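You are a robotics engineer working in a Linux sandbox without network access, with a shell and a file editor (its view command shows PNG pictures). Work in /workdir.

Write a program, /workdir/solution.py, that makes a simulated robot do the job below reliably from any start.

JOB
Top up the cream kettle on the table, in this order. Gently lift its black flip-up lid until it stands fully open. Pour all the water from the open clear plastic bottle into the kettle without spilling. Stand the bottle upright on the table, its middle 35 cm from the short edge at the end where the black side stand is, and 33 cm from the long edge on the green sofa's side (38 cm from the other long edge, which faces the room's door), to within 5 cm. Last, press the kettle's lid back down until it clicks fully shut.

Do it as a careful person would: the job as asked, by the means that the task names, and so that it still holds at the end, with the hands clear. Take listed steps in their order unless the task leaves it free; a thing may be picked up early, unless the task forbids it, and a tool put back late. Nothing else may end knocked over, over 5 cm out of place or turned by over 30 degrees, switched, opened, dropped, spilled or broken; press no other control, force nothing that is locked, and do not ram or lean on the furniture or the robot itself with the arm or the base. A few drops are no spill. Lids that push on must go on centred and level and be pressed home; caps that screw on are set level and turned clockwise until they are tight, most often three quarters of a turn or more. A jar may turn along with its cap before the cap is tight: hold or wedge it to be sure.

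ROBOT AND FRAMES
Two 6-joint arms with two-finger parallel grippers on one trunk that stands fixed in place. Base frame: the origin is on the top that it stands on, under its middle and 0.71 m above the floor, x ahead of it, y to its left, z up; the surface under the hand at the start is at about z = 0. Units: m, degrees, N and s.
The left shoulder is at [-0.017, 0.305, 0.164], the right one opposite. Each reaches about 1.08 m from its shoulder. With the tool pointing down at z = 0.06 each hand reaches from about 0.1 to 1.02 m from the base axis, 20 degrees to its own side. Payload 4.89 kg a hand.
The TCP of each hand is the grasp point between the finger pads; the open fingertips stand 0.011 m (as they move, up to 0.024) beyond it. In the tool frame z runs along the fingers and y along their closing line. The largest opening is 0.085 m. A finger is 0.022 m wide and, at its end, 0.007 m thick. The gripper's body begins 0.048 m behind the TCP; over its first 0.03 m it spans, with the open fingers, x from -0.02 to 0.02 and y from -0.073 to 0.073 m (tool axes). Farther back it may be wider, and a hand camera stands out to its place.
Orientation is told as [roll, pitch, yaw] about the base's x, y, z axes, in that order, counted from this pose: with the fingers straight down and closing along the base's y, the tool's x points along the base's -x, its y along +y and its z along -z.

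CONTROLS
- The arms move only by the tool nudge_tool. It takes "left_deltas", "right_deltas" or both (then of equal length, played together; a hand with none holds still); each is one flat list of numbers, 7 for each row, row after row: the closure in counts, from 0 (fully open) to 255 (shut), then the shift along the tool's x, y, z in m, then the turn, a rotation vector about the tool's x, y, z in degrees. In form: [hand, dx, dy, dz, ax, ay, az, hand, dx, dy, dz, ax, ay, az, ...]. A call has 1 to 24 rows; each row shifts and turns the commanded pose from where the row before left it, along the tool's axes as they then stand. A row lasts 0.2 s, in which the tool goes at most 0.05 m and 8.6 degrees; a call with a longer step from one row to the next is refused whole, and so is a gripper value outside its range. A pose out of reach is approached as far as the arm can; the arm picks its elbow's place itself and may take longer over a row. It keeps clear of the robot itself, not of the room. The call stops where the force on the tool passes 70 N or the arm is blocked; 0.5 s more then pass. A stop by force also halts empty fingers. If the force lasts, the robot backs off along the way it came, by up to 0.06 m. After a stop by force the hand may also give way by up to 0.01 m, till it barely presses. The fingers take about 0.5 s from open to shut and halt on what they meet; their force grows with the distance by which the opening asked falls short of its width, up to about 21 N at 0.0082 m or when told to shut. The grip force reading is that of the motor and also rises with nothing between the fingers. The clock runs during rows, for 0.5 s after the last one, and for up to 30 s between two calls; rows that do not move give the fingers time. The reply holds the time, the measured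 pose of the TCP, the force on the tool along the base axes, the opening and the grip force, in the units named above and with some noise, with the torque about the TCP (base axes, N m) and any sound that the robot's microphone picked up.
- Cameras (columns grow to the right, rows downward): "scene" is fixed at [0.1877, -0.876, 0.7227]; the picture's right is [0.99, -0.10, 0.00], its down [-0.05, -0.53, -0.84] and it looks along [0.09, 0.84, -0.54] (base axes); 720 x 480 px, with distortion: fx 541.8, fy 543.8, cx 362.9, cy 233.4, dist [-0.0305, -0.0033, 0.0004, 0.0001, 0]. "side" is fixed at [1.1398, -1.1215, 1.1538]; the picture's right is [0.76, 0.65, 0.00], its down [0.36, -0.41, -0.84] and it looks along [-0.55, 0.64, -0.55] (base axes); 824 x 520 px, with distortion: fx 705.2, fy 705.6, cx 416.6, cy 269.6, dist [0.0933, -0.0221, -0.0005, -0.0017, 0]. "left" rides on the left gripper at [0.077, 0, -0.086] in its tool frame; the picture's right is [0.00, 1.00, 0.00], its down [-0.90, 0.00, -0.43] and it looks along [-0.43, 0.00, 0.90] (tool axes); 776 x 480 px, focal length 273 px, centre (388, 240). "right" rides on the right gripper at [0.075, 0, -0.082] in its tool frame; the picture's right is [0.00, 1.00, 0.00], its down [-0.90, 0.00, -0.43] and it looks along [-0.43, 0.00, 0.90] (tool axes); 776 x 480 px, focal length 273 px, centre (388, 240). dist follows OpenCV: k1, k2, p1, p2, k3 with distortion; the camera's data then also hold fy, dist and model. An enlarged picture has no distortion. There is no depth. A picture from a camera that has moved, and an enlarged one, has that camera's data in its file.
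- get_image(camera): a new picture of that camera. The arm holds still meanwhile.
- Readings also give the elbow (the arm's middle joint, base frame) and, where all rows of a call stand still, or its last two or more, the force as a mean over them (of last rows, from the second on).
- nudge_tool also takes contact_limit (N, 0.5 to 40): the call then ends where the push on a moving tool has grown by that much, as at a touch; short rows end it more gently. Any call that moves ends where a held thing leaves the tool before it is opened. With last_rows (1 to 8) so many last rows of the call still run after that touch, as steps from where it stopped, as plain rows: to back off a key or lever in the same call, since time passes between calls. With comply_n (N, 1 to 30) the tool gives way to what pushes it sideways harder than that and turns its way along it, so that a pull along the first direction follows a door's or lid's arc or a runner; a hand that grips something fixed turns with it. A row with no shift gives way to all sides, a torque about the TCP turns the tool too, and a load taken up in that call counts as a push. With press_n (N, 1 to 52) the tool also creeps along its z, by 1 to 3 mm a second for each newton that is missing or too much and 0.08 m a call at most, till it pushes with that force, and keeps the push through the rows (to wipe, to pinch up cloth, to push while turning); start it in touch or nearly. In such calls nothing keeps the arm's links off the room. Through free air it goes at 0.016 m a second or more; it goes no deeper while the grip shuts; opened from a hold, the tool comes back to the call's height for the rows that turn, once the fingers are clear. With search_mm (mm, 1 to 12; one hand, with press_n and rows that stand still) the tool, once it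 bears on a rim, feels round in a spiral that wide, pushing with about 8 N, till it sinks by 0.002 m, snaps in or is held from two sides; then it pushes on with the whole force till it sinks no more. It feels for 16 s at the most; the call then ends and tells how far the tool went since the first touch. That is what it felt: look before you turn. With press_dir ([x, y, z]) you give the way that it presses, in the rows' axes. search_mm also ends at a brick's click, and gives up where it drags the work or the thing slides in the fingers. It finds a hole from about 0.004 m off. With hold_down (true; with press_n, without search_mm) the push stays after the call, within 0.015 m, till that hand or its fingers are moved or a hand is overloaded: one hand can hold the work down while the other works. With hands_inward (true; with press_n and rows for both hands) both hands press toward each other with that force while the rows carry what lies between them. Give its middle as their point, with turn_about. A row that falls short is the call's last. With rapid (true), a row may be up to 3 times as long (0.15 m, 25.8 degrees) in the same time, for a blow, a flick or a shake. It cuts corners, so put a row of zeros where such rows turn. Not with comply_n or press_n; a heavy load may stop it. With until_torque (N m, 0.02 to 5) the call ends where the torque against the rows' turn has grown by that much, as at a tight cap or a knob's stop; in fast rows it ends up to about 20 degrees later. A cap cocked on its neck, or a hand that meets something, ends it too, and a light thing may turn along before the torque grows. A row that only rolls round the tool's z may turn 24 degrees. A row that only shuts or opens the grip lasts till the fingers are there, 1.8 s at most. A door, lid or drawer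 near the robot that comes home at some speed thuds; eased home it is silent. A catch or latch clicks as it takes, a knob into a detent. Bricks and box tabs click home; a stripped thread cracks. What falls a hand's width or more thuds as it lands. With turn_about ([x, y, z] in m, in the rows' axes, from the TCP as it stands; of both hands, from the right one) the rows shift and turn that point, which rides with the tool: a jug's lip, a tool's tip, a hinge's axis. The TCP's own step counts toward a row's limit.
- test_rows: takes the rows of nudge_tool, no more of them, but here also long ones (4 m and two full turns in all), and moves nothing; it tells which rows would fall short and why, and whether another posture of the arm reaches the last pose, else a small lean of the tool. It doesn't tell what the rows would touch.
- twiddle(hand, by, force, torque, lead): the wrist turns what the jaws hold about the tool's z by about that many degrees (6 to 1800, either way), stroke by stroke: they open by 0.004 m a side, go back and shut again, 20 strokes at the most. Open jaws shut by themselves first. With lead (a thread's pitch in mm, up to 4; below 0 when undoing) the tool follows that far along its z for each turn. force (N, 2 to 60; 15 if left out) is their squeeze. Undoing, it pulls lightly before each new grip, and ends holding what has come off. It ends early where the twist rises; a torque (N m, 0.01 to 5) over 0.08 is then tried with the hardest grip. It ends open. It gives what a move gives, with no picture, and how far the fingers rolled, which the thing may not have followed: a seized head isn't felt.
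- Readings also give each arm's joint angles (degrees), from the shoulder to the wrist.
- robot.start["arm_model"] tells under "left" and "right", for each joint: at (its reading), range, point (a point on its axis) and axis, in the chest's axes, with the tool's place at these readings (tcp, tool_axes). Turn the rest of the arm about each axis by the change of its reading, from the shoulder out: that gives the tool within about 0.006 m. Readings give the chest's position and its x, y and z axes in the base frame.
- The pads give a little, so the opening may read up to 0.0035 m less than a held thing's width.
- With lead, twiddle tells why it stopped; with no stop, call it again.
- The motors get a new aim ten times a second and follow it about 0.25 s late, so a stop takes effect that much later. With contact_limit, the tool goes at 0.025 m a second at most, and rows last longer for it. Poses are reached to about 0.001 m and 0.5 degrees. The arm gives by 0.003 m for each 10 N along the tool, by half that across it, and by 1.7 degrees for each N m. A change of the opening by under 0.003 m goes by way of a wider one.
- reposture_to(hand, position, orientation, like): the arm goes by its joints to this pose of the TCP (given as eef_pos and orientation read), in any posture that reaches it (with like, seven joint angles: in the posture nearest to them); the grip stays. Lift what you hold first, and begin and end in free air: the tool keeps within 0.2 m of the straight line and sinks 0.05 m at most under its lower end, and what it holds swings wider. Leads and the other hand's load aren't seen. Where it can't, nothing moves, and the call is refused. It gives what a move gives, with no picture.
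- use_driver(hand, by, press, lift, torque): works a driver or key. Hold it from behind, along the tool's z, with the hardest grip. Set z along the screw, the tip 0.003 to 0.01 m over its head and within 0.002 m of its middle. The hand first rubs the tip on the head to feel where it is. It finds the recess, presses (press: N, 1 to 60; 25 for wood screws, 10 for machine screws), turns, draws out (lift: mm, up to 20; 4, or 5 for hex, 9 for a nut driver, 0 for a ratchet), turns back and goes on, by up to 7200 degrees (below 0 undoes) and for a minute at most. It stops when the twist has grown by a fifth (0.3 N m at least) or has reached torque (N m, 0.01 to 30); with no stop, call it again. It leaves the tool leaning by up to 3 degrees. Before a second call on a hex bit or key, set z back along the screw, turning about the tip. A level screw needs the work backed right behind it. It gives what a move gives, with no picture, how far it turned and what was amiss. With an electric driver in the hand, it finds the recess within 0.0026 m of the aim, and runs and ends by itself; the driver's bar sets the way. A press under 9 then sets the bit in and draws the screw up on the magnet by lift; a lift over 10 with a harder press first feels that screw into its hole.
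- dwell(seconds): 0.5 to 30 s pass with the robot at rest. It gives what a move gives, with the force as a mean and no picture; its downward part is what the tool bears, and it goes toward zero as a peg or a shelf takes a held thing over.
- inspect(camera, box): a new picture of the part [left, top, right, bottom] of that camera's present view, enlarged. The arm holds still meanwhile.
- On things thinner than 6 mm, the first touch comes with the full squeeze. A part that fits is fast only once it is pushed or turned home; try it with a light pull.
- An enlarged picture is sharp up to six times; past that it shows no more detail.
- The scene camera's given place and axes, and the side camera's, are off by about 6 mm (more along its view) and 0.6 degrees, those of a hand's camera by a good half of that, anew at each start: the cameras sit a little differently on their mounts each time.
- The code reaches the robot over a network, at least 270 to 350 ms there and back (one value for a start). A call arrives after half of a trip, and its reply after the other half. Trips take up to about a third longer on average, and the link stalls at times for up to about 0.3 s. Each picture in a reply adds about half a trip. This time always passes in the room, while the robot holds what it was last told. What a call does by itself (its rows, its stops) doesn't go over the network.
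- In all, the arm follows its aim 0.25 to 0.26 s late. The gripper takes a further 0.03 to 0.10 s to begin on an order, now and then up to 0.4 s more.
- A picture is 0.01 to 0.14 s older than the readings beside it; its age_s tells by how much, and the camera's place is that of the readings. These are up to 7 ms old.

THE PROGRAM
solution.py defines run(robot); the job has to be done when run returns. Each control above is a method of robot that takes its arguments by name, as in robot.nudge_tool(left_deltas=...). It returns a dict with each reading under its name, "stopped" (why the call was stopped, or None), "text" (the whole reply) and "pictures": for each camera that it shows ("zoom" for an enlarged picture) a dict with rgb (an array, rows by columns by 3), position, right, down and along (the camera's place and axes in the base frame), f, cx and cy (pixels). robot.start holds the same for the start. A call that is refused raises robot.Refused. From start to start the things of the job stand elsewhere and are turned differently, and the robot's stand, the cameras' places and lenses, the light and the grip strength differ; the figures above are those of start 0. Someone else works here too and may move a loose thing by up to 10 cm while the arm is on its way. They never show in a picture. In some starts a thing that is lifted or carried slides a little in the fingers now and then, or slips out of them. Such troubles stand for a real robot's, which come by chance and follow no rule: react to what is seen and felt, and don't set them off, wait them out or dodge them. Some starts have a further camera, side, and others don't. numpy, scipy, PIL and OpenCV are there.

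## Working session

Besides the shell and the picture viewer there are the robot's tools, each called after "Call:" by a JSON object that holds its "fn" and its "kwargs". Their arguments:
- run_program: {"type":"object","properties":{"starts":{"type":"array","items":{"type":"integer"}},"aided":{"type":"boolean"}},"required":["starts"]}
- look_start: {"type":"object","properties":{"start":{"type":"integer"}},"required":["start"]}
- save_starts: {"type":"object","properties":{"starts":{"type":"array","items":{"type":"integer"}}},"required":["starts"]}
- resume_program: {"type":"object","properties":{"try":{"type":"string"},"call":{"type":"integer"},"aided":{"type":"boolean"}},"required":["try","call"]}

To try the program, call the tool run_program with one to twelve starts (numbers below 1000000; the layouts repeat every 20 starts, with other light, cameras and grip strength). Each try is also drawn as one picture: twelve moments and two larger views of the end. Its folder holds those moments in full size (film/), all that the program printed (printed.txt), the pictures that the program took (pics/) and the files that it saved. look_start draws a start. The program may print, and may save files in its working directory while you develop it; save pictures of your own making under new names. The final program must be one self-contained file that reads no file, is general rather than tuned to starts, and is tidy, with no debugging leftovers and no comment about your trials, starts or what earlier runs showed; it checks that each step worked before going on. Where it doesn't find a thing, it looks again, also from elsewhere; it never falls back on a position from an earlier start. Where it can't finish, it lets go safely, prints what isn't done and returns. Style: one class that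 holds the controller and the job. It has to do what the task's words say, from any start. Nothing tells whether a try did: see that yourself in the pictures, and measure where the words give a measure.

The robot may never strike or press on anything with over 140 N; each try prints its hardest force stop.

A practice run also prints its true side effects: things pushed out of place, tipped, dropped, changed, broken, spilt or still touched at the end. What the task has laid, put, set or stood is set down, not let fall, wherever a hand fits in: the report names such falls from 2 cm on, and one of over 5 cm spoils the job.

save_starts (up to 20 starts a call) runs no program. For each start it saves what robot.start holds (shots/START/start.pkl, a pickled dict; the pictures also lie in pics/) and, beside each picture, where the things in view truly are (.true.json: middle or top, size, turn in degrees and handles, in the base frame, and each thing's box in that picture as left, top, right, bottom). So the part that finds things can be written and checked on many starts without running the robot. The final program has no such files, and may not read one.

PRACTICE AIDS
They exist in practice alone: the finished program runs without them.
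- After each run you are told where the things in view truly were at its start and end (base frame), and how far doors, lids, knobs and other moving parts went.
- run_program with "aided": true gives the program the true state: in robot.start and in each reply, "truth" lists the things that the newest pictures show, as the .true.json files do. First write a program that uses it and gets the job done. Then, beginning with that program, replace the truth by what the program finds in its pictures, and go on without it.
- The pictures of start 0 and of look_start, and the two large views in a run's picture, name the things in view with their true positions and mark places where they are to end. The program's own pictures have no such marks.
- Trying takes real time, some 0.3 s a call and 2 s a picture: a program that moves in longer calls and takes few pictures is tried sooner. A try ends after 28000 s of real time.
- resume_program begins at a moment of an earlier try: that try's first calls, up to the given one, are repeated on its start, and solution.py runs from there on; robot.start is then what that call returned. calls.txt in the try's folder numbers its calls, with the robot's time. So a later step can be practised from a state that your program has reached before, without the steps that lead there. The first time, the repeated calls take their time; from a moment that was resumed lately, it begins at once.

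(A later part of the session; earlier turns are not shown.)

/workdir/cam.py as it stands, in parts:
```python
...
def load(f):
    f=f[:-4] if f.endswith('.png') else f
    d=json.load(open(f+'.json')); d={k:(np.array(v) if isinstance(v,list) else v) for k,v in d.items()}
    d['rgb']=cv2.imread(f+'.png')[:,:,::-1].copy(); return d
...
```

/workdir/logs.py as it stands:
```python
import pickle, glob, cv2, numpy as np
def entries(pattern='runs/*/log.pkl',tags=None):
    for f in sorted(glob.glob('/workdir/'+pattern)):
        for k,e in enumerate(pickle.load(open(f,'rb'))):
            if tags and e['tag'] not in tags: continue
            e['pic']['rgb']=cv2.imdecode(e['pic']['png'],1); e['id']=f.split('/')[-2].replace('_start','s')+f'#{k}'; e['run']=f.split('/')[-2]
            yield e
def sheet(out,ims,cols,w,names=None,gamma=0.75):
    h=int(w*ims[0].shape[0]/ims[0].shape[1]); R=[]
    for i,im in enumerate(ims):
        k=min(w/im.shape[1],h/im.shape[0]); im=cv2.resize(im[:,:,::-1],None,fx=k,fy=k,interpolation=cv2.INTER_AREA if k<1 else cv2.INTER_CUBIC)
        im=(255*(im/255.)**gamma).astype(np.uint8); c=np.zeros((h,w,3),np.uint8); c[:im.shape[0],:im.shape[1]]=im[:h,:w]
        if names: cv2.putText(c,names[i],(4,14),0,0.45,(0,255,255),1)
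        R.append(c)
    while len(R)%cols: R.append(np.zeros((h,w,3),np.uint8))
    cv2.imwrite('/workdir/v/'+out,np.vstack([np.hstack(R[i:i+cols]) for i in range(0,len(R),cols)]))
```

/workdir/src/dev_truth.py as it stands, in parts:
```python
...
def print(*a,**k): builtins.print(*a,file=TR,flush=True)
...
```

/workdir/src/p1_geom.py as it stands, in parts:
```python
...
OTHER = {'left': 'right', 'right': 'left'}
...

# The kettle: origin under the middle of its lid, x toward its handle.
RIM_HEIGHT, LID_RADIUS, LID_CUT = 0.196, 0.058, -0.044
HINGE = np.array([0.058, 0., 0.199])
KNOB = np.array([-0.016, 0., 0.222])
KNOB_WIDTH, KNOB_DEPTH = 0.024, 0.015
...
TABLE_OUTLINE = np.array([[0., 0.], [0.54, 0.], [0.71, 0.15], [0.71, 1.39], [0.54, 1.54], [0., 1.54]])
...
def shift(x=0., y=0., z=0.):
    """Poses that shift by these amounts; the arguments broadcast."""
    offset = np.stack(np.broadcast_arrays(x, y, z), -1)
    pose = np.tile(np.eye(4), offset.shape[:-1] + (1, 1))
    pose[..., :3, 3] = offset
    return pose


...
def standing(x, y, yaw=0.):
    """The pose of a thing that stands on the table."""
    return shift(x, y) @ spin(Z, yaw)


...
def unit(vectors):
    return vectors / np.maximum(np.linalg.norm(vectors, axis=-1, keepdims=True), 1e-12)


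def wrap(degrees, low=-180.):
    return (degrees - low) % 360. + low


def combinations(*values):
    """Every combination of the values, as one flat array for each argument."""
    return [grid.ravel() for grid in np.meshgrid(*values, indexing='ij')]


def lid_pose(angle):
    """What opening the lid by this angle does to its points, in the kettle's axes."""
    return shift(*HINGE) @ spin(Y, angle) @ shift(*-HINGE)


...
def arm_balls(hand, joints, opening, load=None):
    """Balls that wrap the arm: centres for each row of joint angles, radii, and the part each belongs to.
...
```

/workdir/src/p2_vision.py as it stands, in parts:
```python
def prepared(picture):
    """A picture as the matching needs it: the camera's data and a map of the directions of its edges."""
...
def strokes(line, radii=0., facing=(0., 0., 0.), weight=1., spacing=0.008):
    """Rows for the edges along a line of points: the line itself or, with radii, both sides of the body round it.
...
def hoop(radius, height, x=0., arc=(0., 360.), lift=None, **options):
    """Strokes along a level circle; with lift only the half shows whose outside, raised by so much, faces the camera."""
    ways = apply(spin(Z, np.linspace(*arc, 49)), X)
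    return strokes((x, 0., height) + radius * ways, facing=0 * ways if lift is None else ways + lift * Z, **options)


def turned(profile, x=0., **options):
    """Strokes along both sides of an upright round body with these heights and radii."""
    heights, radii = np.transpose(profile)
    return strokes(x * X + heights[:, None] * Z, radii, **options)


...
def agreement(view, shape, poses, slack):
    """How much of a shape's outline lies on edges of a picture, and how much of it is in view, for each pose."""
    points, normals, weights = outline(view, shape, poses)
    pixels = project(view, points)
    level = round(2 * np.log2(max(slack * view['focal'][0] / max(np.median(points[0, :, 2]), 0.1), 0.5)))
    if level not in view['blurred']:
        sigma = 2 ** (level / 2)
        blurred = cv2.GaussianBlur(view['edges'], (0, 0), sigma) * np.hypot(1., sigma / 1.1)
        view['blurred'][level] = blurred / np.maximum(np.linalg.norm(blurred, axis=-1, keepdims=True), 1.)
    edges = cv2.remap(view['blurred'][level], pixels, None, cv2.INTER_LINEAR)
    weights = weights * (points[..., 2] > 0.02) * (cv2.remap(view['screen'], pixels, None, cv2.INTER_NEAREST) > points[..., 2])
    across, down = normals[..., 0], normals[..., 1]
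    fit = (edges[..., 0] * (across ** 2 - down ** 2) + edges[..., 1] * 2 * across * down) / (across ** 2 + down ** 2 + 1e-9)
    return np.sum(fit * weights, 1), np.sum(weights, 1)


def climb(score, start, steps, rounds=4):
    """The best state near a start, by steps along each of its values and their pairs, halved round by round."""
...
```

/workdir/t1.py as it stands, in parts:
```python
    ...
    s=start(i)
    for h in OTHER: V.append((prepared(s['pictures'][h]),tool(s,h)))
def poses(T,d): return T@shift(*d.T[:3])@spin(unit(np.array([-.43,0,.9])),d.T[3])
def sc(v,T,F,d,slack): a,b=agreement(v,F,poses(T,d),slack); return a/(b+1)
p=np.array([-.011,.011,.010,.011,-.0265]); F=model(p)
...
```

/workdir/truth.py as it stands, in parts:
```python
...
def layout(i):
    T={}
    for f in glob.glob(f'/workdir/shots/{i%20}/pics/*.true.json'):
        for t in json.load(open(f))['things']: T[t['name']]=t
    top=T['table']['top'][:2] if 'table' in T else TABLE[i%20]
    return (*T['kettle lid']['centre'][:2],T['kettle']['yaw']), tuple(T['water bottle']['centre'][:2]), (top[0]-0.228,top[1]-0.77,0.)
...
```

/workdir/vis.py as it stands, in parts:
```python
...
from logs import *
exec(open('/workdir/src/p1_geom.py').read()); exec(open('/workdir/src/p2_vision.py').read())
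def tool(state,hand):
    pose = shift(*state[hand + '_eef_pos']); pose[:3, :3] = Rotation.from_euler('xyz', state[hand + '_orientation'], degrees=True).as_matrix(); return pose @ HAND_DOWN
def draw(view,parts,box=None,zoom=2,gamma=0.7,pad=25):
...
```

View /workdir/v/a.jpg

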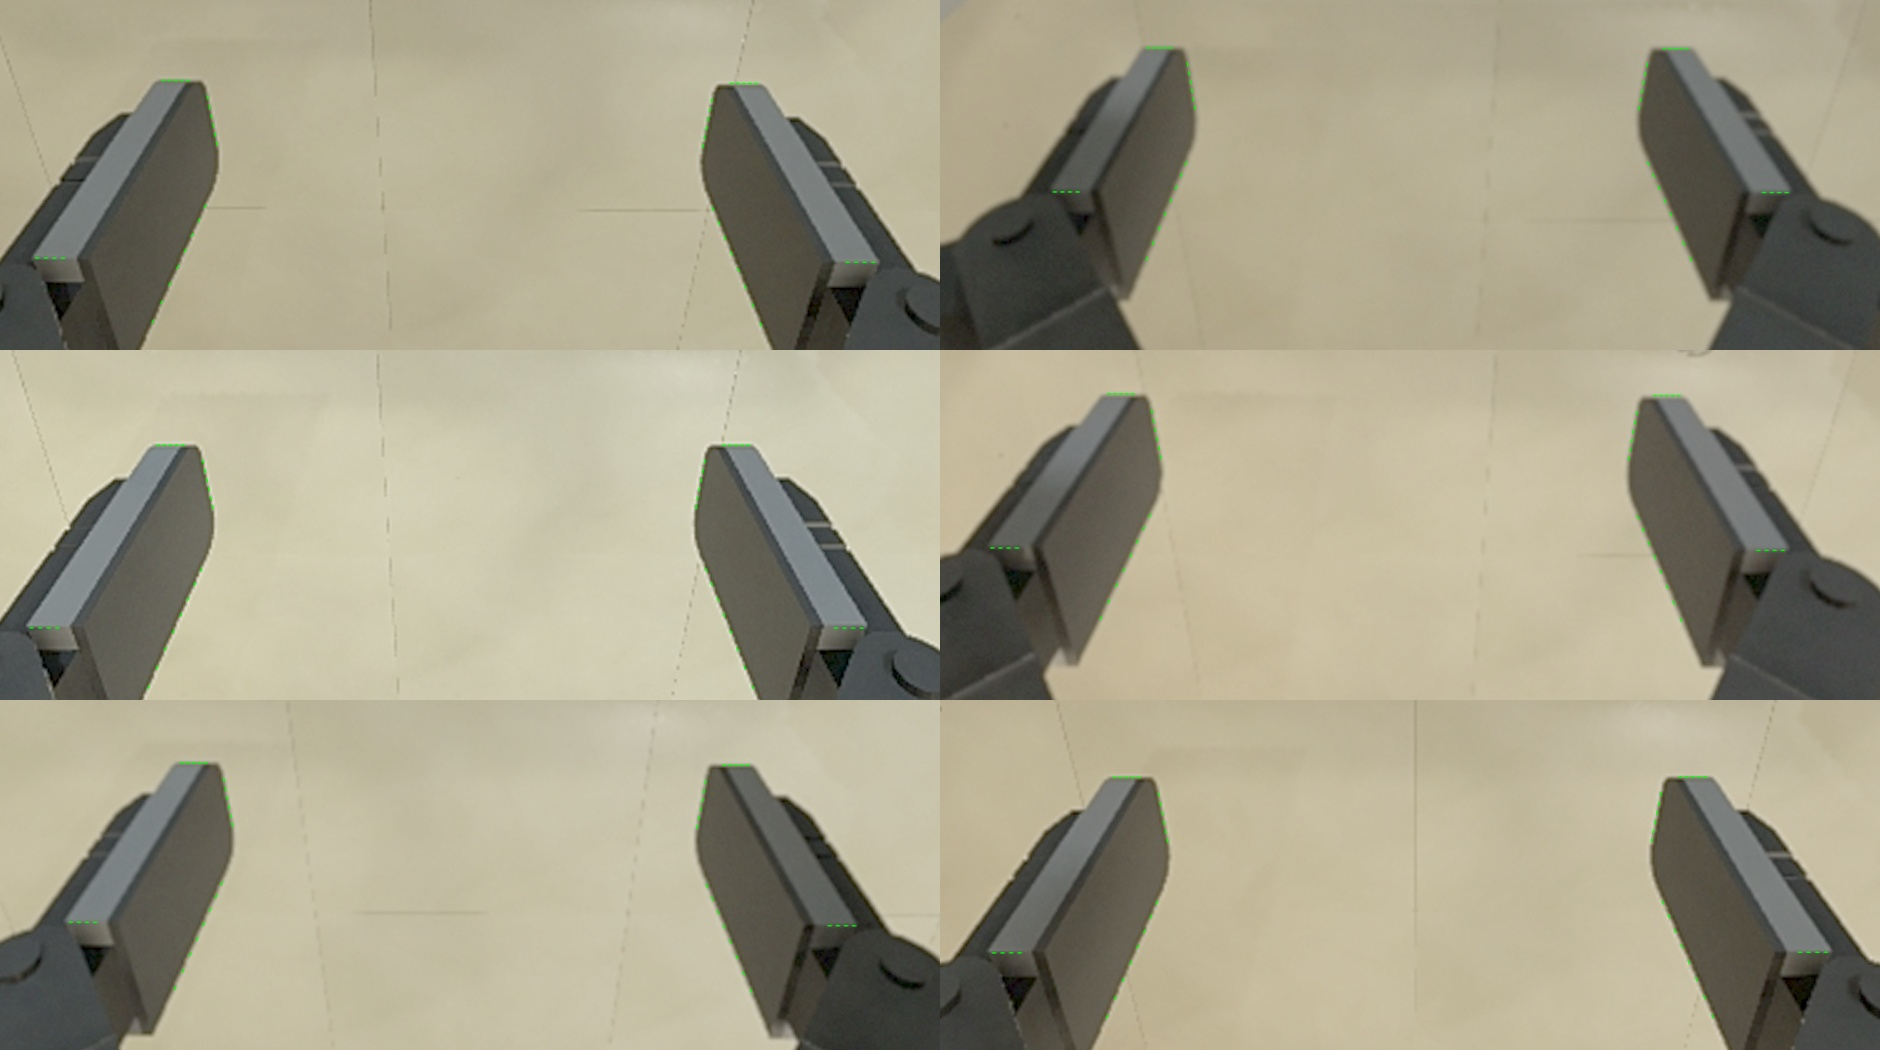

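```bash
cd /workdir && cat >> src/p2_vision.py <<'E'


FINGERTIPS = np.vstack([strokes(np.multiply(line, (1, side, 1)), spacing=0.002) for side in (-1, 1) for line in (
    [(-0.011, 0.0427, -0.02), (-0.011, 0.0427, 0.004)], [(-0.006, 0.0427, 0.011), (0.006, 0.0427, 0.011)],
    [(0.01, 0.044, 0.009), (0.01, 0.049, 0.009)], [(0.011, 0.045, -0.0265), (0.011, 0.049, -0.0265)])])


def mount_error(view, tool):
    """How far a hand's camera is from its given place, in its own axes, told by where the open fingers show."""
    def score(offsets, slack=0.):
        return np.divide(*agreement(view, FINGERTIPS, tool @ shift(*offsets.T), slack))

    offsets = 0.0015 * np.transpose(combinations(range(-7, 8), range(-6, 7), range(-11, 12)))
    offset = climb(score, offsets[np.argmax(score(offsets, 0.001))], [0.001] * 3)
    return -view['axes'] @ tool[:3, :3] @ offset if score(offset[None])[0] > 0.55 else None
E
cat >> vis.py <<'E'
import os
def kettle_truth(T):
    L=T['kettle lid']; yaw=T['kettle']['yaw']
    return np.array([*(np.array(L['pivot'][:2])-0.058*np.array([np.cos(np.radians(yaw)),np.sin(np.radians(yaw))])),yaw]),max(L['now'],0.)
CAL=pickle.load(open('/workdir/cal.pkl','rb')) if os.path.exists('/workdir/cal.pkl') else {}
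def views(pattern='runs/*/log.pkl',tags=None):
    for e in entries(pattern):
        key=e['run'],e['cam']
        if e['tag']=='start' and e['cam'] in OTHER and key not in CAL:
            CAL[key]=mount_error(prepared(e['pic']),tool(e['state'],e['cam'])); pickle.dump(CAL,open('/workdir/cal.pkl','wb'))
        if tags and e['tag'] not in tags: continue
        v=prepared(e['pic'])
        if e['cam'] in OTHER: v['position']=v['position']+CAL[key]@v['axes']
        e['v']=v; yield e
E
cat > t2.py <<'E'
from vis import *
body=np.vstack([turned([(.018,.078),(.19,.059)]),hoop(.078,.016,lift=.1),hoop(.058,.196,arc=(-139,139)),strokes([(-.044,-.038,.196),(-.081,0,.198),(-.044,.038,.196)]),
  strokes([(.06,0,.178),(.11,0,.178),(.123,0,.165),(.123,0,.06),(.11,0,.048),(.075,0,.048)],.012)])
lid=np.vstack([hoop(.058,.199,arc=(-139,139)),strokes([(-.044,-.038,.199),(-.044,.038,.199)]),hoop(.0118,.225,x=-.016,spacing=.004)])
ims=[]
for e in views('runs/005_start3/log.pkl',('kettle','bottle')):
    k,a=kettle_truth(e['T']); K=standing(*k)
    ims.append(draw(e['v'],[(body,K),(lid,K@lid_pose(a))],zoom=640))
sheet('a.jpg',[ims[i] for i in (0,1,2,3,6,7,9,10,8)],3,640,gamma=1)
E
python3 t2.py
```

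```text
(no output)
```

View /workdir/v/a.jpg

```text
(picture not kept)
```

```bash
cd /workdir && cat > t2.py <<'E'
from vis import *
V=[]
for e in views('runs/*/log.pkl',('kettle','bottle')):
    if e['run']<'004' or 'kettle' not in e['T']: continue
    k,a=kettle_truth(e['T']); v=e['v']
    if np.random.default_rng(int(e['id'].split('#')[1])*7+int(e['run'].split('start')[1])).random()<0.45: continue
    agreement(v,hoop(.05,.1),standing(*k)[None],0.0008); b=list(v['blurred'].values())[0]
    class D(dict):
        def __contains__(s,k): return True
        def __getitem__(s,k): return s.b
    d=D(); d.b=b; v['blurred']=d; del v['edges'],v['rgb']; v['screen']=V[0][0]['screen'] if V else v['screen']
    V.append((v,standing(*k),a))
print(len(V))
def fit(name,f,p,steps,lid=False):
    def sc(P):
        out=[]
        for q in P:
            S=f(*q); r=np.array([agreement(v,S,(K@lid_pose(a) if lid else K)[None],0) for v,K,a in V]); out.append(r[:,0].sum()/r[:,1].sum())
        return np.array(out)
    p=np.array(p,float); s0=sc([p])
    for size in (2,1,1,.5,.5):
        for i in range(len(p)):
            P=[p+size*steps[i]*k*np.eye(len(p))[i] for k in (0,-1,1)]; p=P[np.argmax(sc(P))]
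    print(name,np.round(p,4),s0.round(2),sc([p]).round(2),flush=True)
m=.001
fit('sides',lambda a,b,c,d,x:turned([(.025,a),(.08,b),(.135,c),(.185,d)],x),(.078,.074,.067,.06,0),[m]*5)
fit('foot',lambda r,z,x:hoop(r,z,x,lift=.1),(.077,.018,0),[m]*3)
fit('sole',lambda r,z,x:hoop(r,z,x,lift=.0),(.078,.002,0),[m]*3)
fit('rim',lambda r,z,x:hoop(r,z,x,arc=(-135,135)),(.060,.196,0),[m]*3)
fit('spout',lambda x,y,z,a,b,c:strokes([(-.044,-y,z),(a,-b,z),(x,-.005,c),(x,.005,c),(a,b,z),(-.044,y,z)]),(-.082,.042,.196,-.062,.025,.198),[m]*6)
fit('grip',lambda a,b,r:strokes([(a,0,.155),(b,0,.07)],r),(.118,.12,.011),[m,m,.0005])
fit('top',lambda a,b,r:strokes([(.068,0,a),(.1,0,b)],r),(.18,.18,.011),[m,m,.0005])
fit('low',lambda a,b,r:strokes([(.083,0,a),(.105,0,b)],r),(.05,.05,.011),[m,m,.0005])
fit('lid',lambda r,z,x:hoop(r,z,x,arc=(-135,135)),(.06,.199,0),[m]*3,True)
fit('chord',lambda x,z:strokes([(x,-.034,z),(x,.034,z)]),(-.047,.199),[m]*2,True)
fit('knob',lambda r,z,x:hoop(r,z,x,spacing=.004),(.012,.223,-.016),[.0005,m,m],True)
E
time python3 t2.py
cat > t3.py <<'E'
from vis import *
B=np.vstack([turned([(.005,.032),(.125,.032),(.185,.014),(.213,.013)]),hoop(.032,.055),hoop(.032,.11),hoop(.016,.195,spacing=.004),hoop(.013,.213,spacing=.004),hoop(.03,.002)])
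ims=[]
for r in ('005_start3','006_start30'):
  for e in views(f'runs/{r}/log.pkl',('bottle',)):
    ims.append(draw(e['v'],[(B,standing(*e['T']['water bottle']['centre'][:2]))],zoom=640,pad=5))
sheet('a.jpg',ims[:6],3,640,gamma=1)
E
python3 t3.py
```

```text
168
sides [ 0.0785  0.073   0.0665  0.0615 -0.0035] [0.34] [0.46]
foot [ 0.079   0.017  -0.0035] [0.34] [0.47]
sole [ 0.078   0.002  -0.0035] [0.31] [0.43]
rim [ 0.0595  0.197  -0.0035] [0.29] [0.33]
spout [-0.085   0.0435  0.1965 -0.0605  0.025   0.1955] [0.39] [0.41]
grip [0.118  0.1245 0.0107] [0.28] [0.34]
top [0.1805 0.18   0.0112] [0.54] [0.54]
low [0.053  0.0525 0.0118] [0.29] [0.3]
lid [ 0.059   0.1995 -0.003 ] [0.37] [0.54]
chord [-0.046   0.2005] [0.47] [0.59]
knob [ 0.0112  0.22   -0.018 ] [0.27] [0.31]
real	1m32.241s
user	1m29.366s
sys	0m2.118s
```

View /workdir/v/a.jpg

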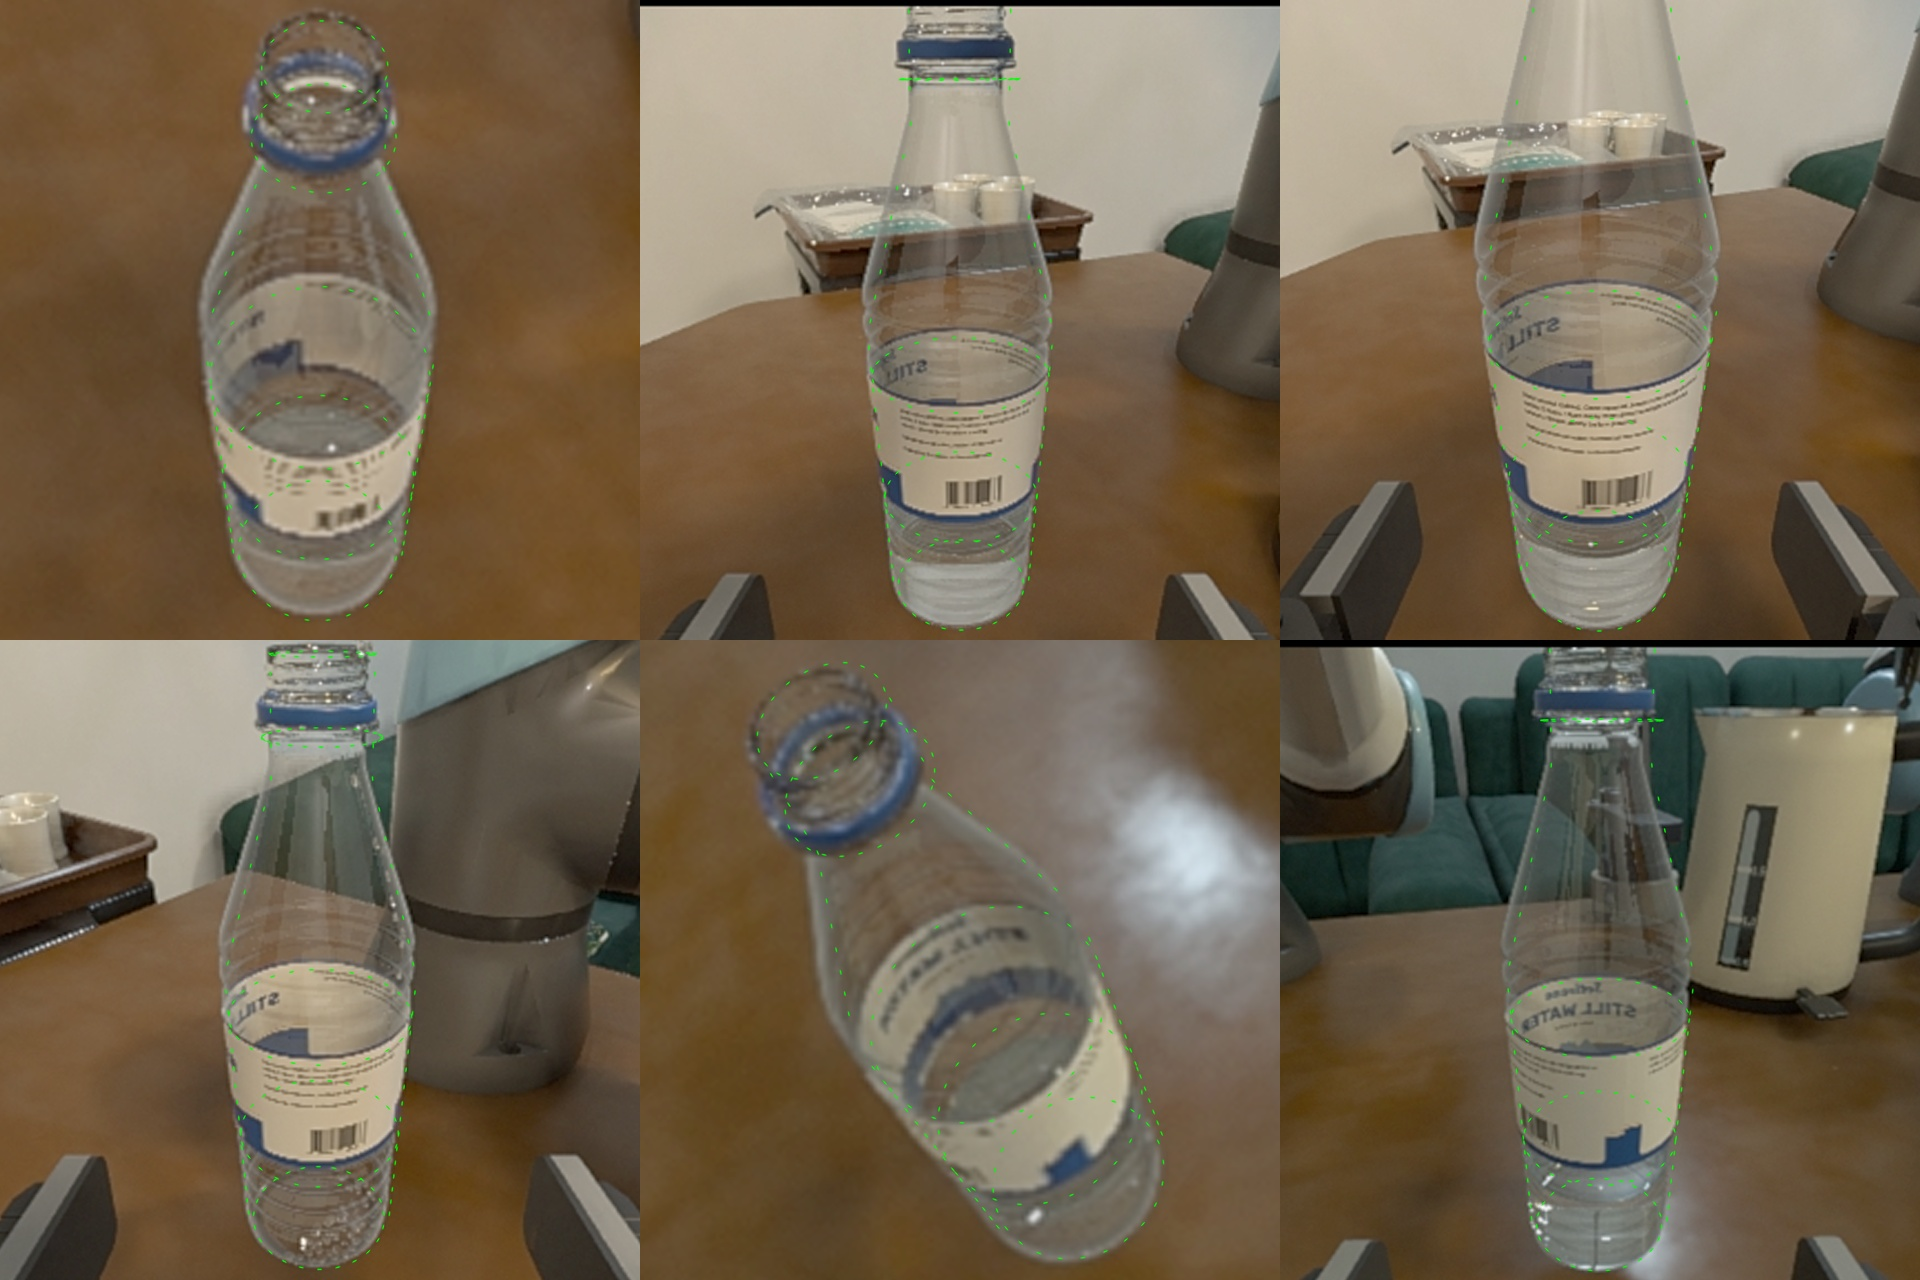

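```bash
cd /workdir && cat > t3.py <<'E'
from vis import *
V=[]
for e in views('runs/*/log.pkl',('bottle',)):
    if e['run']<'004': continue
    v=e['v']; K=standing(*e['T']['water bottle']['centre'][:2])
    agreement(v,hoop(.05,.1),K[None],0.0006); b=list(v['blurred'].values())[0]
    class D(dict):
        def __contains__(s,k): return True
        def __getitem__(s,k): return s.b
    d=D(); d.b=b; v['blurred']=d; del v['edges'],v['rgb']; v['screen']=V[0][0]['screen'] if V else v['screen']
    V.append((v,K,0))
print(len(V),e['T']['kettle lid'],e['T']['kettle'])
def fit(name,f,p,steps,lid=False):
    def sc(P):
        out=[]
        for q in P:
            S=f(*q); r=np.array([agreement(v,S,K[None],0) for v,K,a in V]); out.append(r[:,0].sum()/r[:,1].sum())
        return np.array(out)
    p=np.array(p,float); s0=sc([p])
    for size in (2,1,1,.5,.5):
        for i in range(len(p)):
            P=[p+size*steps[i]*k*np.eye(len(p))[i] for k in (0,-1,1)]; p=P[np.argmax(sc(P))]
    print(name,np.round(p,4),s0.round(2),sc([p]).round(2),flush=True)
m=.001;h=.0005
fit('low',lambda a,b:turned([(.012,a),(.058,b)],spacing=.005),(.031,.031),[h]*2)
fit('label',lambda a,b:turned([(.066,a),(.11,b)],spacing=.005),(.031,.031),[h]*2)
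fit('ribs',lambda a,b:turned([(.113,a),(.133,b)],spacing=.003),(.031,.031),[h]*2)
fit('cone',lambda a,b,c:turned([(.138,a),(.163,b),(.188,c)],spacing=.005),(.030,.022,.0135),[h]*3)
fit('neck',lambda a,b:turned([(.205,a),(.213,b)],spacing=.002),(.013,.013),[h]*2)
fit('top',lambda r,z:hoop(r,z,spacing=.005),(.031,.111),[h,m])
fit('topfront',lambda r,z:hoop(r,z,spacing=.005,lift=0),(.031,.111),[h,m])
fit('bot',lambda r,z:hoop(r,z,spacing=.005,lift=0),(.031,.064),[h,m])
fit('ringtop',lambda r,z:hoop(r,z,spacing=.003,lift=0),(.0155,.203),[h,m])
fit('ringbot',lambda r,z:hoop(r,z,spacing=.003,lift=0),(.0155,.198),[h,m])
fit('mouth',lambda r,z:hoop(r,z,spacing=.003),(.013,.214),[h,m])
fit('foot',lambda r,z:hoop(r,z,spacing=.005,lift=0),(.028,.002),[h,m])
E
python3 t3.py
```

```text
83 {'name': 'kettle lid', 'centre': [0.27, -0.067, 0.256], 'handles': [[0.254, -0.082, 0.276]], 'moves': 'turns', 'axis': [0.71, -0.7, 0.0], 'pivot': [0.263, -0.073, 0.199], 'now': 81.8, 'shut_open': [0.0, 82.0]} {'name': 'kettle', 'centre': [0.285, -0.051, 0.098], 'size': [0.219, 0.156, 0.196], 'yaw': -135.0, 'tilt': 0, 'foot_top_z': [0.0, 0.196], 'handles': [[0.219, -0.118, 0.113]]}
low [0.032 0.032] [0.45] [0.53]
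label [0.0325 0.0328] [0.28] [0.53]
ribs [0.0322 0.0315] [0.33] [0.44]
cone [0.0312 0.0217 0.0125] [0.48] [0.52]
neck [0.0125 0.013 ] [0.18] [0.19]
top [0.0325 0.1115] [0.45] [0.55]
topfront [0.032 0.111] [0.49] [0.57]
bot [0.0325 0.0665] [0.5] [0.55]
ringtop [0.0158 0.2015] [0.26] [0.4]
ringbot [0.013  0.1975] [0.37] [0.43]
mouth [0.0115 0.2135] [0.21] [0.22]
foot [0.0305 0.002 ] [0.35] [0.65]
```

```bash
cd /workdir && python3 - <<'E'
s=open('src/p1_geom.py').read()
s=s.replace("""# The kettle: origin under the middle of its lid, x toward its handle.
RIM_HEIGHT, LID_RADIUS, LID_CUT = 0.196, 0.058, -0.044
HINGE = np.array([0.058, 0., 0.199])
KNOB = np.array([-0.016, 0., 0.222])""","""# The kettle: origin at the middle of its foot, x toward its handle.
RIM_HEIGHT, LID_RADIUS = 0.197, 0.059
HINGE = np.array([0.061, 0., 0.199])
KNOB = np.array([-0.0135, 0., 0.222])""")
open('src/p1_geom.py','w').write(s)
for f in ('vis.py','src/dev_truth.py'):
    s=open(f).read().replace("-0.058*","-0.061*"); open(f,'w').write(s)
s=open('src/p2_vision.py').read()
s=s.replace("np.median(points[0, :, 2])","np.median(points[:, ::8, 2])")
s+='''

def hide(view, centres, radii):
    """Notes, for each pixel, how far off the nearest of these balls is: what lies behind it can't be seen."""
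    height, width = view['screen'].shape
    pixels = np.stack(np.meshgrid(np.arange(1.5, width, 4.), np.arange(1.5, height, 4.)), -1)
    rays = unit(np.dstack([(pixels - view['centre']) / view['focal'], np.ones(pixels.shape[:2])])).astype(np.float32)
    local = ((centres - view['position']) @ view['axes'].T).astype(np.float32)
    beyond = np.sum(local ** 2, -1) - radii ** 2
    along = rays @ local.T
    nearest = np.where((beyond > 2e-4) & (along > np.sqrt(np.abs(beyond))), along, 9.).min(-1) * rays[..., 2]
    view['screen'] = np.minimum(view['screen'], cv2.resize(nearest, (width, height), interpolation=cv2.INTER_NEAREST))


def match(views, parts, slack):
    """The share of an outline that the pictures bear out, for each row of poses; parts are pairs of shape and poses."""
    count = len(parts[0][1])
    found, seen = np.hstack([np.sum([agreement(view, shape, poses[first:first + 2000], slack)
                                     for view in views for shape, poses in parts], 0) for first in range(0, count, 2000)])
    return found / (seen + 0.1 * np.sqrt(len(views)) * sum(shape[:, 9].sum() for shape, _ in parts))


def peaks(states, scores, count, apart):
    """The best-scoring states that lie this far apart."""
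    scores, best = scores.copy(), []
    for _ in range(count):
        best.append(states[np.argmax(scores)])
        scores[np.all(np.abs(states - best[-1]) <= apart, 1)] = -1.
    return best


KETTLE_BODY = np.vstack([turned([(0.025, 0.0785), (0.08, 0.073), (0.135, 0.0665), (0.185, 0.0615)], spacing=0.016),
                         hoop(0.079, 0.017, lift=0.1, spacing=0.016), hoop(0.0595, RIM_HEIGHT, spacing=0.016)])
KETTLE = np.vstack([turned([(0.025, 0.0785), (0.08, 0.073), (0.135, 0.0665), (0.185, 0.0615)]),
                    hoop(0.079, 0.017, lift=0.1), hoop(0.0595, RIM_HEIGHT, arc=(-135., 135.)),
                    strokes([(-0.041, -0.0435, 0.1965), (-0.0575, -0.025, 0.1965), (-0.082, -0.005, 0.1955), (-0.082, 0.005, 0.1955),
                             (-0.0575, 0.025, 0.1965), (-0.041, 0.0435, 0.1965)], weight=1.5),
                    strokes([(0.07, 0., 0.18), (0.104, 0., 0.18), (0.116, 0., 0.172), (0.121, 0., 0.155), (0.1275, 0., 0.07),
                             (0.122, 0., 0.057), (0.11, 0., 0.053), (0.085, 0., 0.053)], 0.011)])
LID = np.vstack([hoop(LID_RADIUS, 0.1995, arc=(-135., 135.)), strokes([(-0.043, -0.036, 0.2005), (-0.043, 0.036, 0.2005)], weight=1.5),
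                 hoop(0.0115, 0.221, KNOB[0], spacing=0.006)])
BOTTLE = np.vstack([turned([(0.008, 0.032), (0.066, 0.0325), (0.112, 0.0325), (0.136, 0.0318), (0.188, 0.0125)], spacing=0.006),
                    hoop(0.0305, 0.002, lift=0., spacing=0.006), hoop(0.0325, 0.0665, lift=0., spacing=0.005),
                    hoop(0.0325, 0.1113, spacing=0.005), hoop(0.0155, 0.2005, spacing=0.005)])
TABLE = strokes(np.pad(TABLE_OUTLINE[[0, 1, 2, 3, 4, 5, 0]], ((0, 0), (0, 1))), spacing=0.03)


def fit_table(views):
    """The table's place and turn, and how well the pictures bear them out."""
    score = lambda states, slack=0.003: match(views, [(TABLE, standing(*states.T))], slack)
    states = np.transpose(combinations(np.arange(-0.4, 0.01, 0.016), np.arange(-1.1, -0.45, 0.016), np.arange(-8., 8.1, 2.)))
    fits = [climb(score, climb(lambda near: score(near, 0.01), state, (0.01, 0.01, 1.), 2), (0.004, 0.004, 0.4), 2)
            for state in peaks(states, score(states, 0.012), 5, (0.04, 0.04, 4.))]
    scores = score(np.array(fits))
    return fits[np.argmax(scores)], scores


def places_in(low, high, step):
    return np.transpose(combinations(*(np.arange(a, b + step / 2, step) for a, b in zip(low, high))))


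def fit_kettle(views, low, high, lids, slack):
    """The kettle's place, turn and lid angle within a region, and how well the pictures bear them out."""
    def score(states, slack=slack):
        poses = standing(*states.T[:3])
        return match(views, [(KETTLE, poses), (LID, poses @ lid_pose(states[:, 3]))], slack)

    places = places_in(low, high, 0.007)
    fits = []
    for place in peaks(places, match(views, [(KETTLE_BODY, standing(*places.T))], 0.004), 6, 0.02):
        states = np.transpose(combinations(*place, np.arange(0., 360., 6.), lids))
        for state in peaks(states, score(states, 0.004), 2, (1., 1., 20., 25.)):
            fits.append(climb(lambda near: score(near, 0.003), state, (0.004, 0.004, 3., 4.), 2))
    fits = [climb(score, state, (0.0015, 0.0015, 1.5, 2.), 3) for state in peaks(np.array(fits), score(np.array(fits), 0.002), 3, (0.003, 0.003, 4., 5.))]
    scores = score(np.array(fits))
    return fits[np.argmax(scores)], scores


def fit_bottle(views, low, high, slack):
    """Where in a region the bottle stands, and how well the pictures bear that out."""
    score = lambda places, slack=slack: match(views, [(BOTTLE, standing(*places.T))], slack)
    places = places_in(low, high, 0.006)
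    fits = [climb(score, climb(lambda near: score(near, 0.002), place, (0.003, 0.003), 2), (0.0015, 0.0015), 3)
            for place in peaks(places, match(views, [(BOTTLE[::2], standing(*places.T))], 0.003), 8, 0.015)]
    scores = score(np.array(fits))
    return fits[np.argmax(scores)], scores
'''
open('src/p2_vision.py','w').write(s)
s=open('vis.py').read()
s=s.replace("        e['v']=v; yield e","""        for h in OTHER:
            c,r,p=arm_balls(h,np.delete(e['state'][h+'_joint angles'],2),e['state'][h+'_width'],None); hide(v,c[0],r)
        e['v']=v; yield e""")
s+="RUNS=sorted(f.split('/')[-2] for f in glob.glob('/workdir/runs/*/log.pkl') if f.split('/')[-2]>='004')\nfrom truth import layout\n"
open('vis.py','w').write(s)
E
cat > t4.py <<'E'
from vis import *
np.set_printoptions(precision=3,suppress=True,linewidth=200)
for r in RUNS[int(sys.argv[1])::2]:
    E=list(views(f'runs/{r}/log.pkl',('start','survey'))); V=[e['v'] for e in E]
    k,_=kettle_truth(E[-1]['T']); _,b,T=layout(int(r.split('start')[1]))
    t=time.time(); tb,s1=fit_table(V); t1=time.time()
    lo,hi=tb[:2]+0.04,tb[:2]+(0.67,1.5)
    kf,s2=fit_kettle(V,lo,hi,[0.],0.0015); t2=time.time()
    bf,s3=fit_bottle(V,lo,hi,0.0015); t3=time.time()
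    f=lambda s:np.sort(s)[::-1][:4].round(2)
    print(r,'T',((tb-T)*[1e3,1e3,1]).round(0),f(s1),'K',((kf[:2]-k[:2])*1e3).round(),round(wrap(kf[2]-k[2])),round(kf[3]),f(s2),'B',((bf-b)*1e3).round(),f(s3),np.diff([t,t1,t2,t3]).round(),flush=True)
E
python3 -c "
from vis import *
for e in views(tags=('zz',)): pass
print({k:(v*1e3).round(1).tolist() for k,v in CAL.items()})"
export OMP_NUM_THREADS=1 OPENBLAS_NUM_THREADS=1; (python3 t4.py 0 >/tmp/a.txt 2>&1 & python3 t4.py 1 > /tmp/b.txt 2>&1; wait); sort /tmp/a.txt /tmp/b.txt
```

```text
{('005_start3', 'right'): [-1.5, 3.9, -2.6], ('005_start3', 'left'): [0.6, 1.7, -0.3], ('004_start1', 'right'): [2.8, 3.5, -1.0], ('004_start1', 'left'): [2.9, -5.1, 2.3], ('005_start0', 'right'): [-1.7, 2.0, -12.3], ('005_start0', 'left'): [2.0, -2.6, 3.2], ('005_start2', 'right'): [-0.0, -1.8, 3.0], ('005_start2', 'left'): [0.7, 0.2, -2.0], ('005_start4', 'right'): [-2.1, -1.7, -9.5], ('005_start4', 'left'): [0.5, -2.1, 3.0], ('005_start5', 'right'): [-2.0, -0.3, -0.6], ('005_start5', 'left'): [1.5, 0.5, 5.1], ('005_start6', 'right'): [1.6, 1.1, -2.4], ('005_start6', 'left'): [1.7, 2.7, -1.3], ('006_start27', 'right'): [3.5, 2.9, 0.0], ('006_start27', 'left'): [-0.5, -0.1, 1.7], ('006_start28', 'right'): [-0.4, -0.5, 5.2], ('006_start28', 'left'): [-1.7, 1.4, -12.6], ('006_start29', 'right'): [0.3, 1.9, 5.2], ('006_start29', 'left'): [0.4, -1.3, 1.2], ('006_start30', 'right'): [0.2, -1.3, 3.7], ('006_start30', 'left'): [2.9, 3.9, -1.9], ('006_start31', 'right'): [3.4, 0.4, 3.8], ('006_start31', 'left'): [-0.6, -3.0, 1.6], ('006_start32', 'right'): [-1.7, -1.4, 6.7], ('006_start32', 'left'): [2.1, 0.4, 3.2], ('006_start33', 'right'): [-0.1, 1.5, 6.5], ('006_start33', 'left'): [-3.4, 1.2, 5.4], ('006_start34', 'right'): [1.4, 1.7, 4.6], ('006_start34',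 'left'): [-1.1, -3.7, 2.5], ('006_start35', 'right'): [-0.7, -0.1, -1.7], ('006_start35', 'left'): [1.4, -2.8, -1.1], ('006_start36', 'right'): [2.8, -3.5, 0.4], ('006_start36', 'left'): [-2.5, 0.4, 1.6], ('006_start37', 'right'): [1.2, 2.2, 8.8], ('006_start37', 'left'): [2.7, -4.4, 3.2], ('006_start38', 'right'): [1.0, -1.2, -3.3], ('006_start38', 'left'): [-1.6, 5.4, 2.4]}
004_start1 T [ 3. -2.  0.] [0.48 0.48 0.48 0.48] K [ 3. -1.] 0 0 [0.43 0.3  0.27] B [ 3. -3.] [0.39 0.15 0.15 0.14] [ 7. 10. 14.]
005_start0 T [-5.  1.  0.] [0.47 0.47 0.47 0.37] K [-0.  1.] 1 -2 [0.45 0.37 0.31] B [-1.  1.] [0.45 0.45 0.15 0.12] [ 8. 10. 13.]
005_start2 T [-3.  3.  0.] [0.59 0.59 0.59 0.59] K [-1.  0.] 0 0 [0.47 0.35 0.28] B [-3.  2.] [0.49 0.49 0.2  0.18] [11. 13. 13.]
005_start3 T [-8.  1.  0.] [0.52 0.52 0.52 0.43] K [-0. -1.] -1 -4 [0.36 0.26 0.26] B [-1. -0.] [0.31 0.31 0.2  0.17] [11. 12. 12.]
005_start4 T [1. 1. 0.] [0.61 0.6  0.6  0.6 ] K [ 1. -1.] 0 -1 [0.55 0.37 0.37] B [ 2. -1.] [0.51 0.51 0.17 0.15] [ 9. 12. 11.]
005_start5 T [-1.  4. -0.] [0.44 0.44 0.44 0.44] K [ 2. -0.] -1 0 [0.45 0.32 0.31] B [ 3. -1.] [0.36 0.18 0.17 0.16] [ 9. 13. 12.]
005_start6 T [4. 1. 1.] [0.49 0.49 0.48 0.42] K [ 2. -1.] 0 -1 [0.43 0.32 0.32] B [ 1. -2.] [0.36 0.23 0.21 0.19] [ 8. 14. 11.]
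006_start27 T [ 4. -4.  0.] [0.5 0.5 0.5 0.5] K [ 1. -1.] 0 -2 [0.42 0.31 0.27] B [-0. -1.] [0.4  0.2  0.18 0.17] [10. 19. 14.]
006_start28 T [-1. -3.  0.] [0.49 0.49 0.49 0.49] K [ 0. -2.] 0 0 [0.43 0.32 0.3 ] B [ 1. -3.] [0.42 0.21 0.19 0.19] [10. 15. 14.]
006_start29 T [-4.  4.  0.] [0.53 0.53 0.53 0.53] K [-2.  1.] 0 -2 [0.45 0.45 0.31] B [-1.  3.] [0.47 0.47 0.18 0.17] [10. 16. 12.]
006_start30 T [ 1. -3.  0.] [0.49 0.49 0.49 0.49] K [ 0. -3.] 0 -2 [0.41 0.32 0.31] B [ 2. -1.] [0.4  0.4  0.15 0.14] [ 8. 15. 13.]
006_start31 T [-3.  0.  0.] [0.5 0.5 0.5 0.4] K [-1.  1.] 0 0 [0.46 0.34 0.3 ] B [-0. -1.] [0.44 0.44 0.44 0.18] [10. 15. 11.]
006_start32 T [-6.  4. -0.] [0.5  0.5  0.5  0.47] K [0. 1.] 0 0 [0.47 0.39 0.32] B [-3.  2.] [0.3  0.3  0.2  0.19] [ 8. 13. 11.]
006_start33 T [-52.   9.   0.] [0.39 0.39 0.38 0.32] K [-0.  1.] 0 -8 [0.41 0.31 0.3 ] B [ 2. -1.] [0.32 0.32 0.17 0.16] [ 8. 13. 10.]
006_start34 T [-5. -7. -0.] [0.48 0.48 0.47 0.43] K [2. 1.] 0 0 [0.43 0.32 0.31] B [-2.  3.] [0.46 0.46 0.15 0.15] [ 6. 11.  8.]
006_start35 T [-1.  6.  0.] [0.42 0.39 0.37 0.37] K [ 3. -1.] -2 -3 [0.38 0.35 0.35] B [ 2. -0.] [0.4  0.4  0.16 0.15] [ 6. 10.  9.]
006_start36 T [-5.  1.  0.] [0.55 0.55 0.54 0.54] K [-1.  0.] 0 5 [0.4  0.29 0.28] B [-1. -2.] [0.31 0.31 0.21 0.18] [ 6. 10.  7.]
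006_start37 T [-6.  3. -0.] [0.51 0.51 0.5  0.42] K [-0.  1.] 0 2 [0.44 0.32 0.32] B [-2. -0.] [0.39 0.39 0.15 0.15] [ 6.  8. 10.]
006_start38 T [-1. 56. -0.] [0.37 0.37 0.36 0.35] K [1. 2.] 0 -12 [0.36 0.26 0.24] B [1. 1.] [0.34 0.2  0.17 0.16] [7. 9. 7.]
```

```bash
cd /workdir
cat > t5.py <<'E'
from vis import *
np.set_printoptions(precision=3,suppress=True,linewidth=200)
ims=[]
for r in ('006_start33','006_start38'):
    E=list(views(f'runs/{r}/log.pkl',('start','survey'))); V=[e['v'] for e in E]
    _,b,T=layout(int(r.split('start')[1]))
    score = lambda states, slack=0.003: match(V, [(TABLE, standing(*states.T))], slack)
    f=climb(score,T,(.004,.004,.4)); print(T,f,score(f[None]),score(f[None],0.012))
    ims+=[draw(v,[(TABLE,standing(*T))],(0,0,776,480),1) for v in V[:6]]
sheet('a.jpg',ims,3,640,gamma=1)
E
python3 t5.py
```

```text
(-0.08000000000000002, -0.8, 0.0) [-0.085 -0.786 -0.45 ] [0.14] [0.281]
(-0.08000000000000002, -0.8, 0.0) [-0.085 -0.794 -0.5  ] [0.361] [0.551]
```

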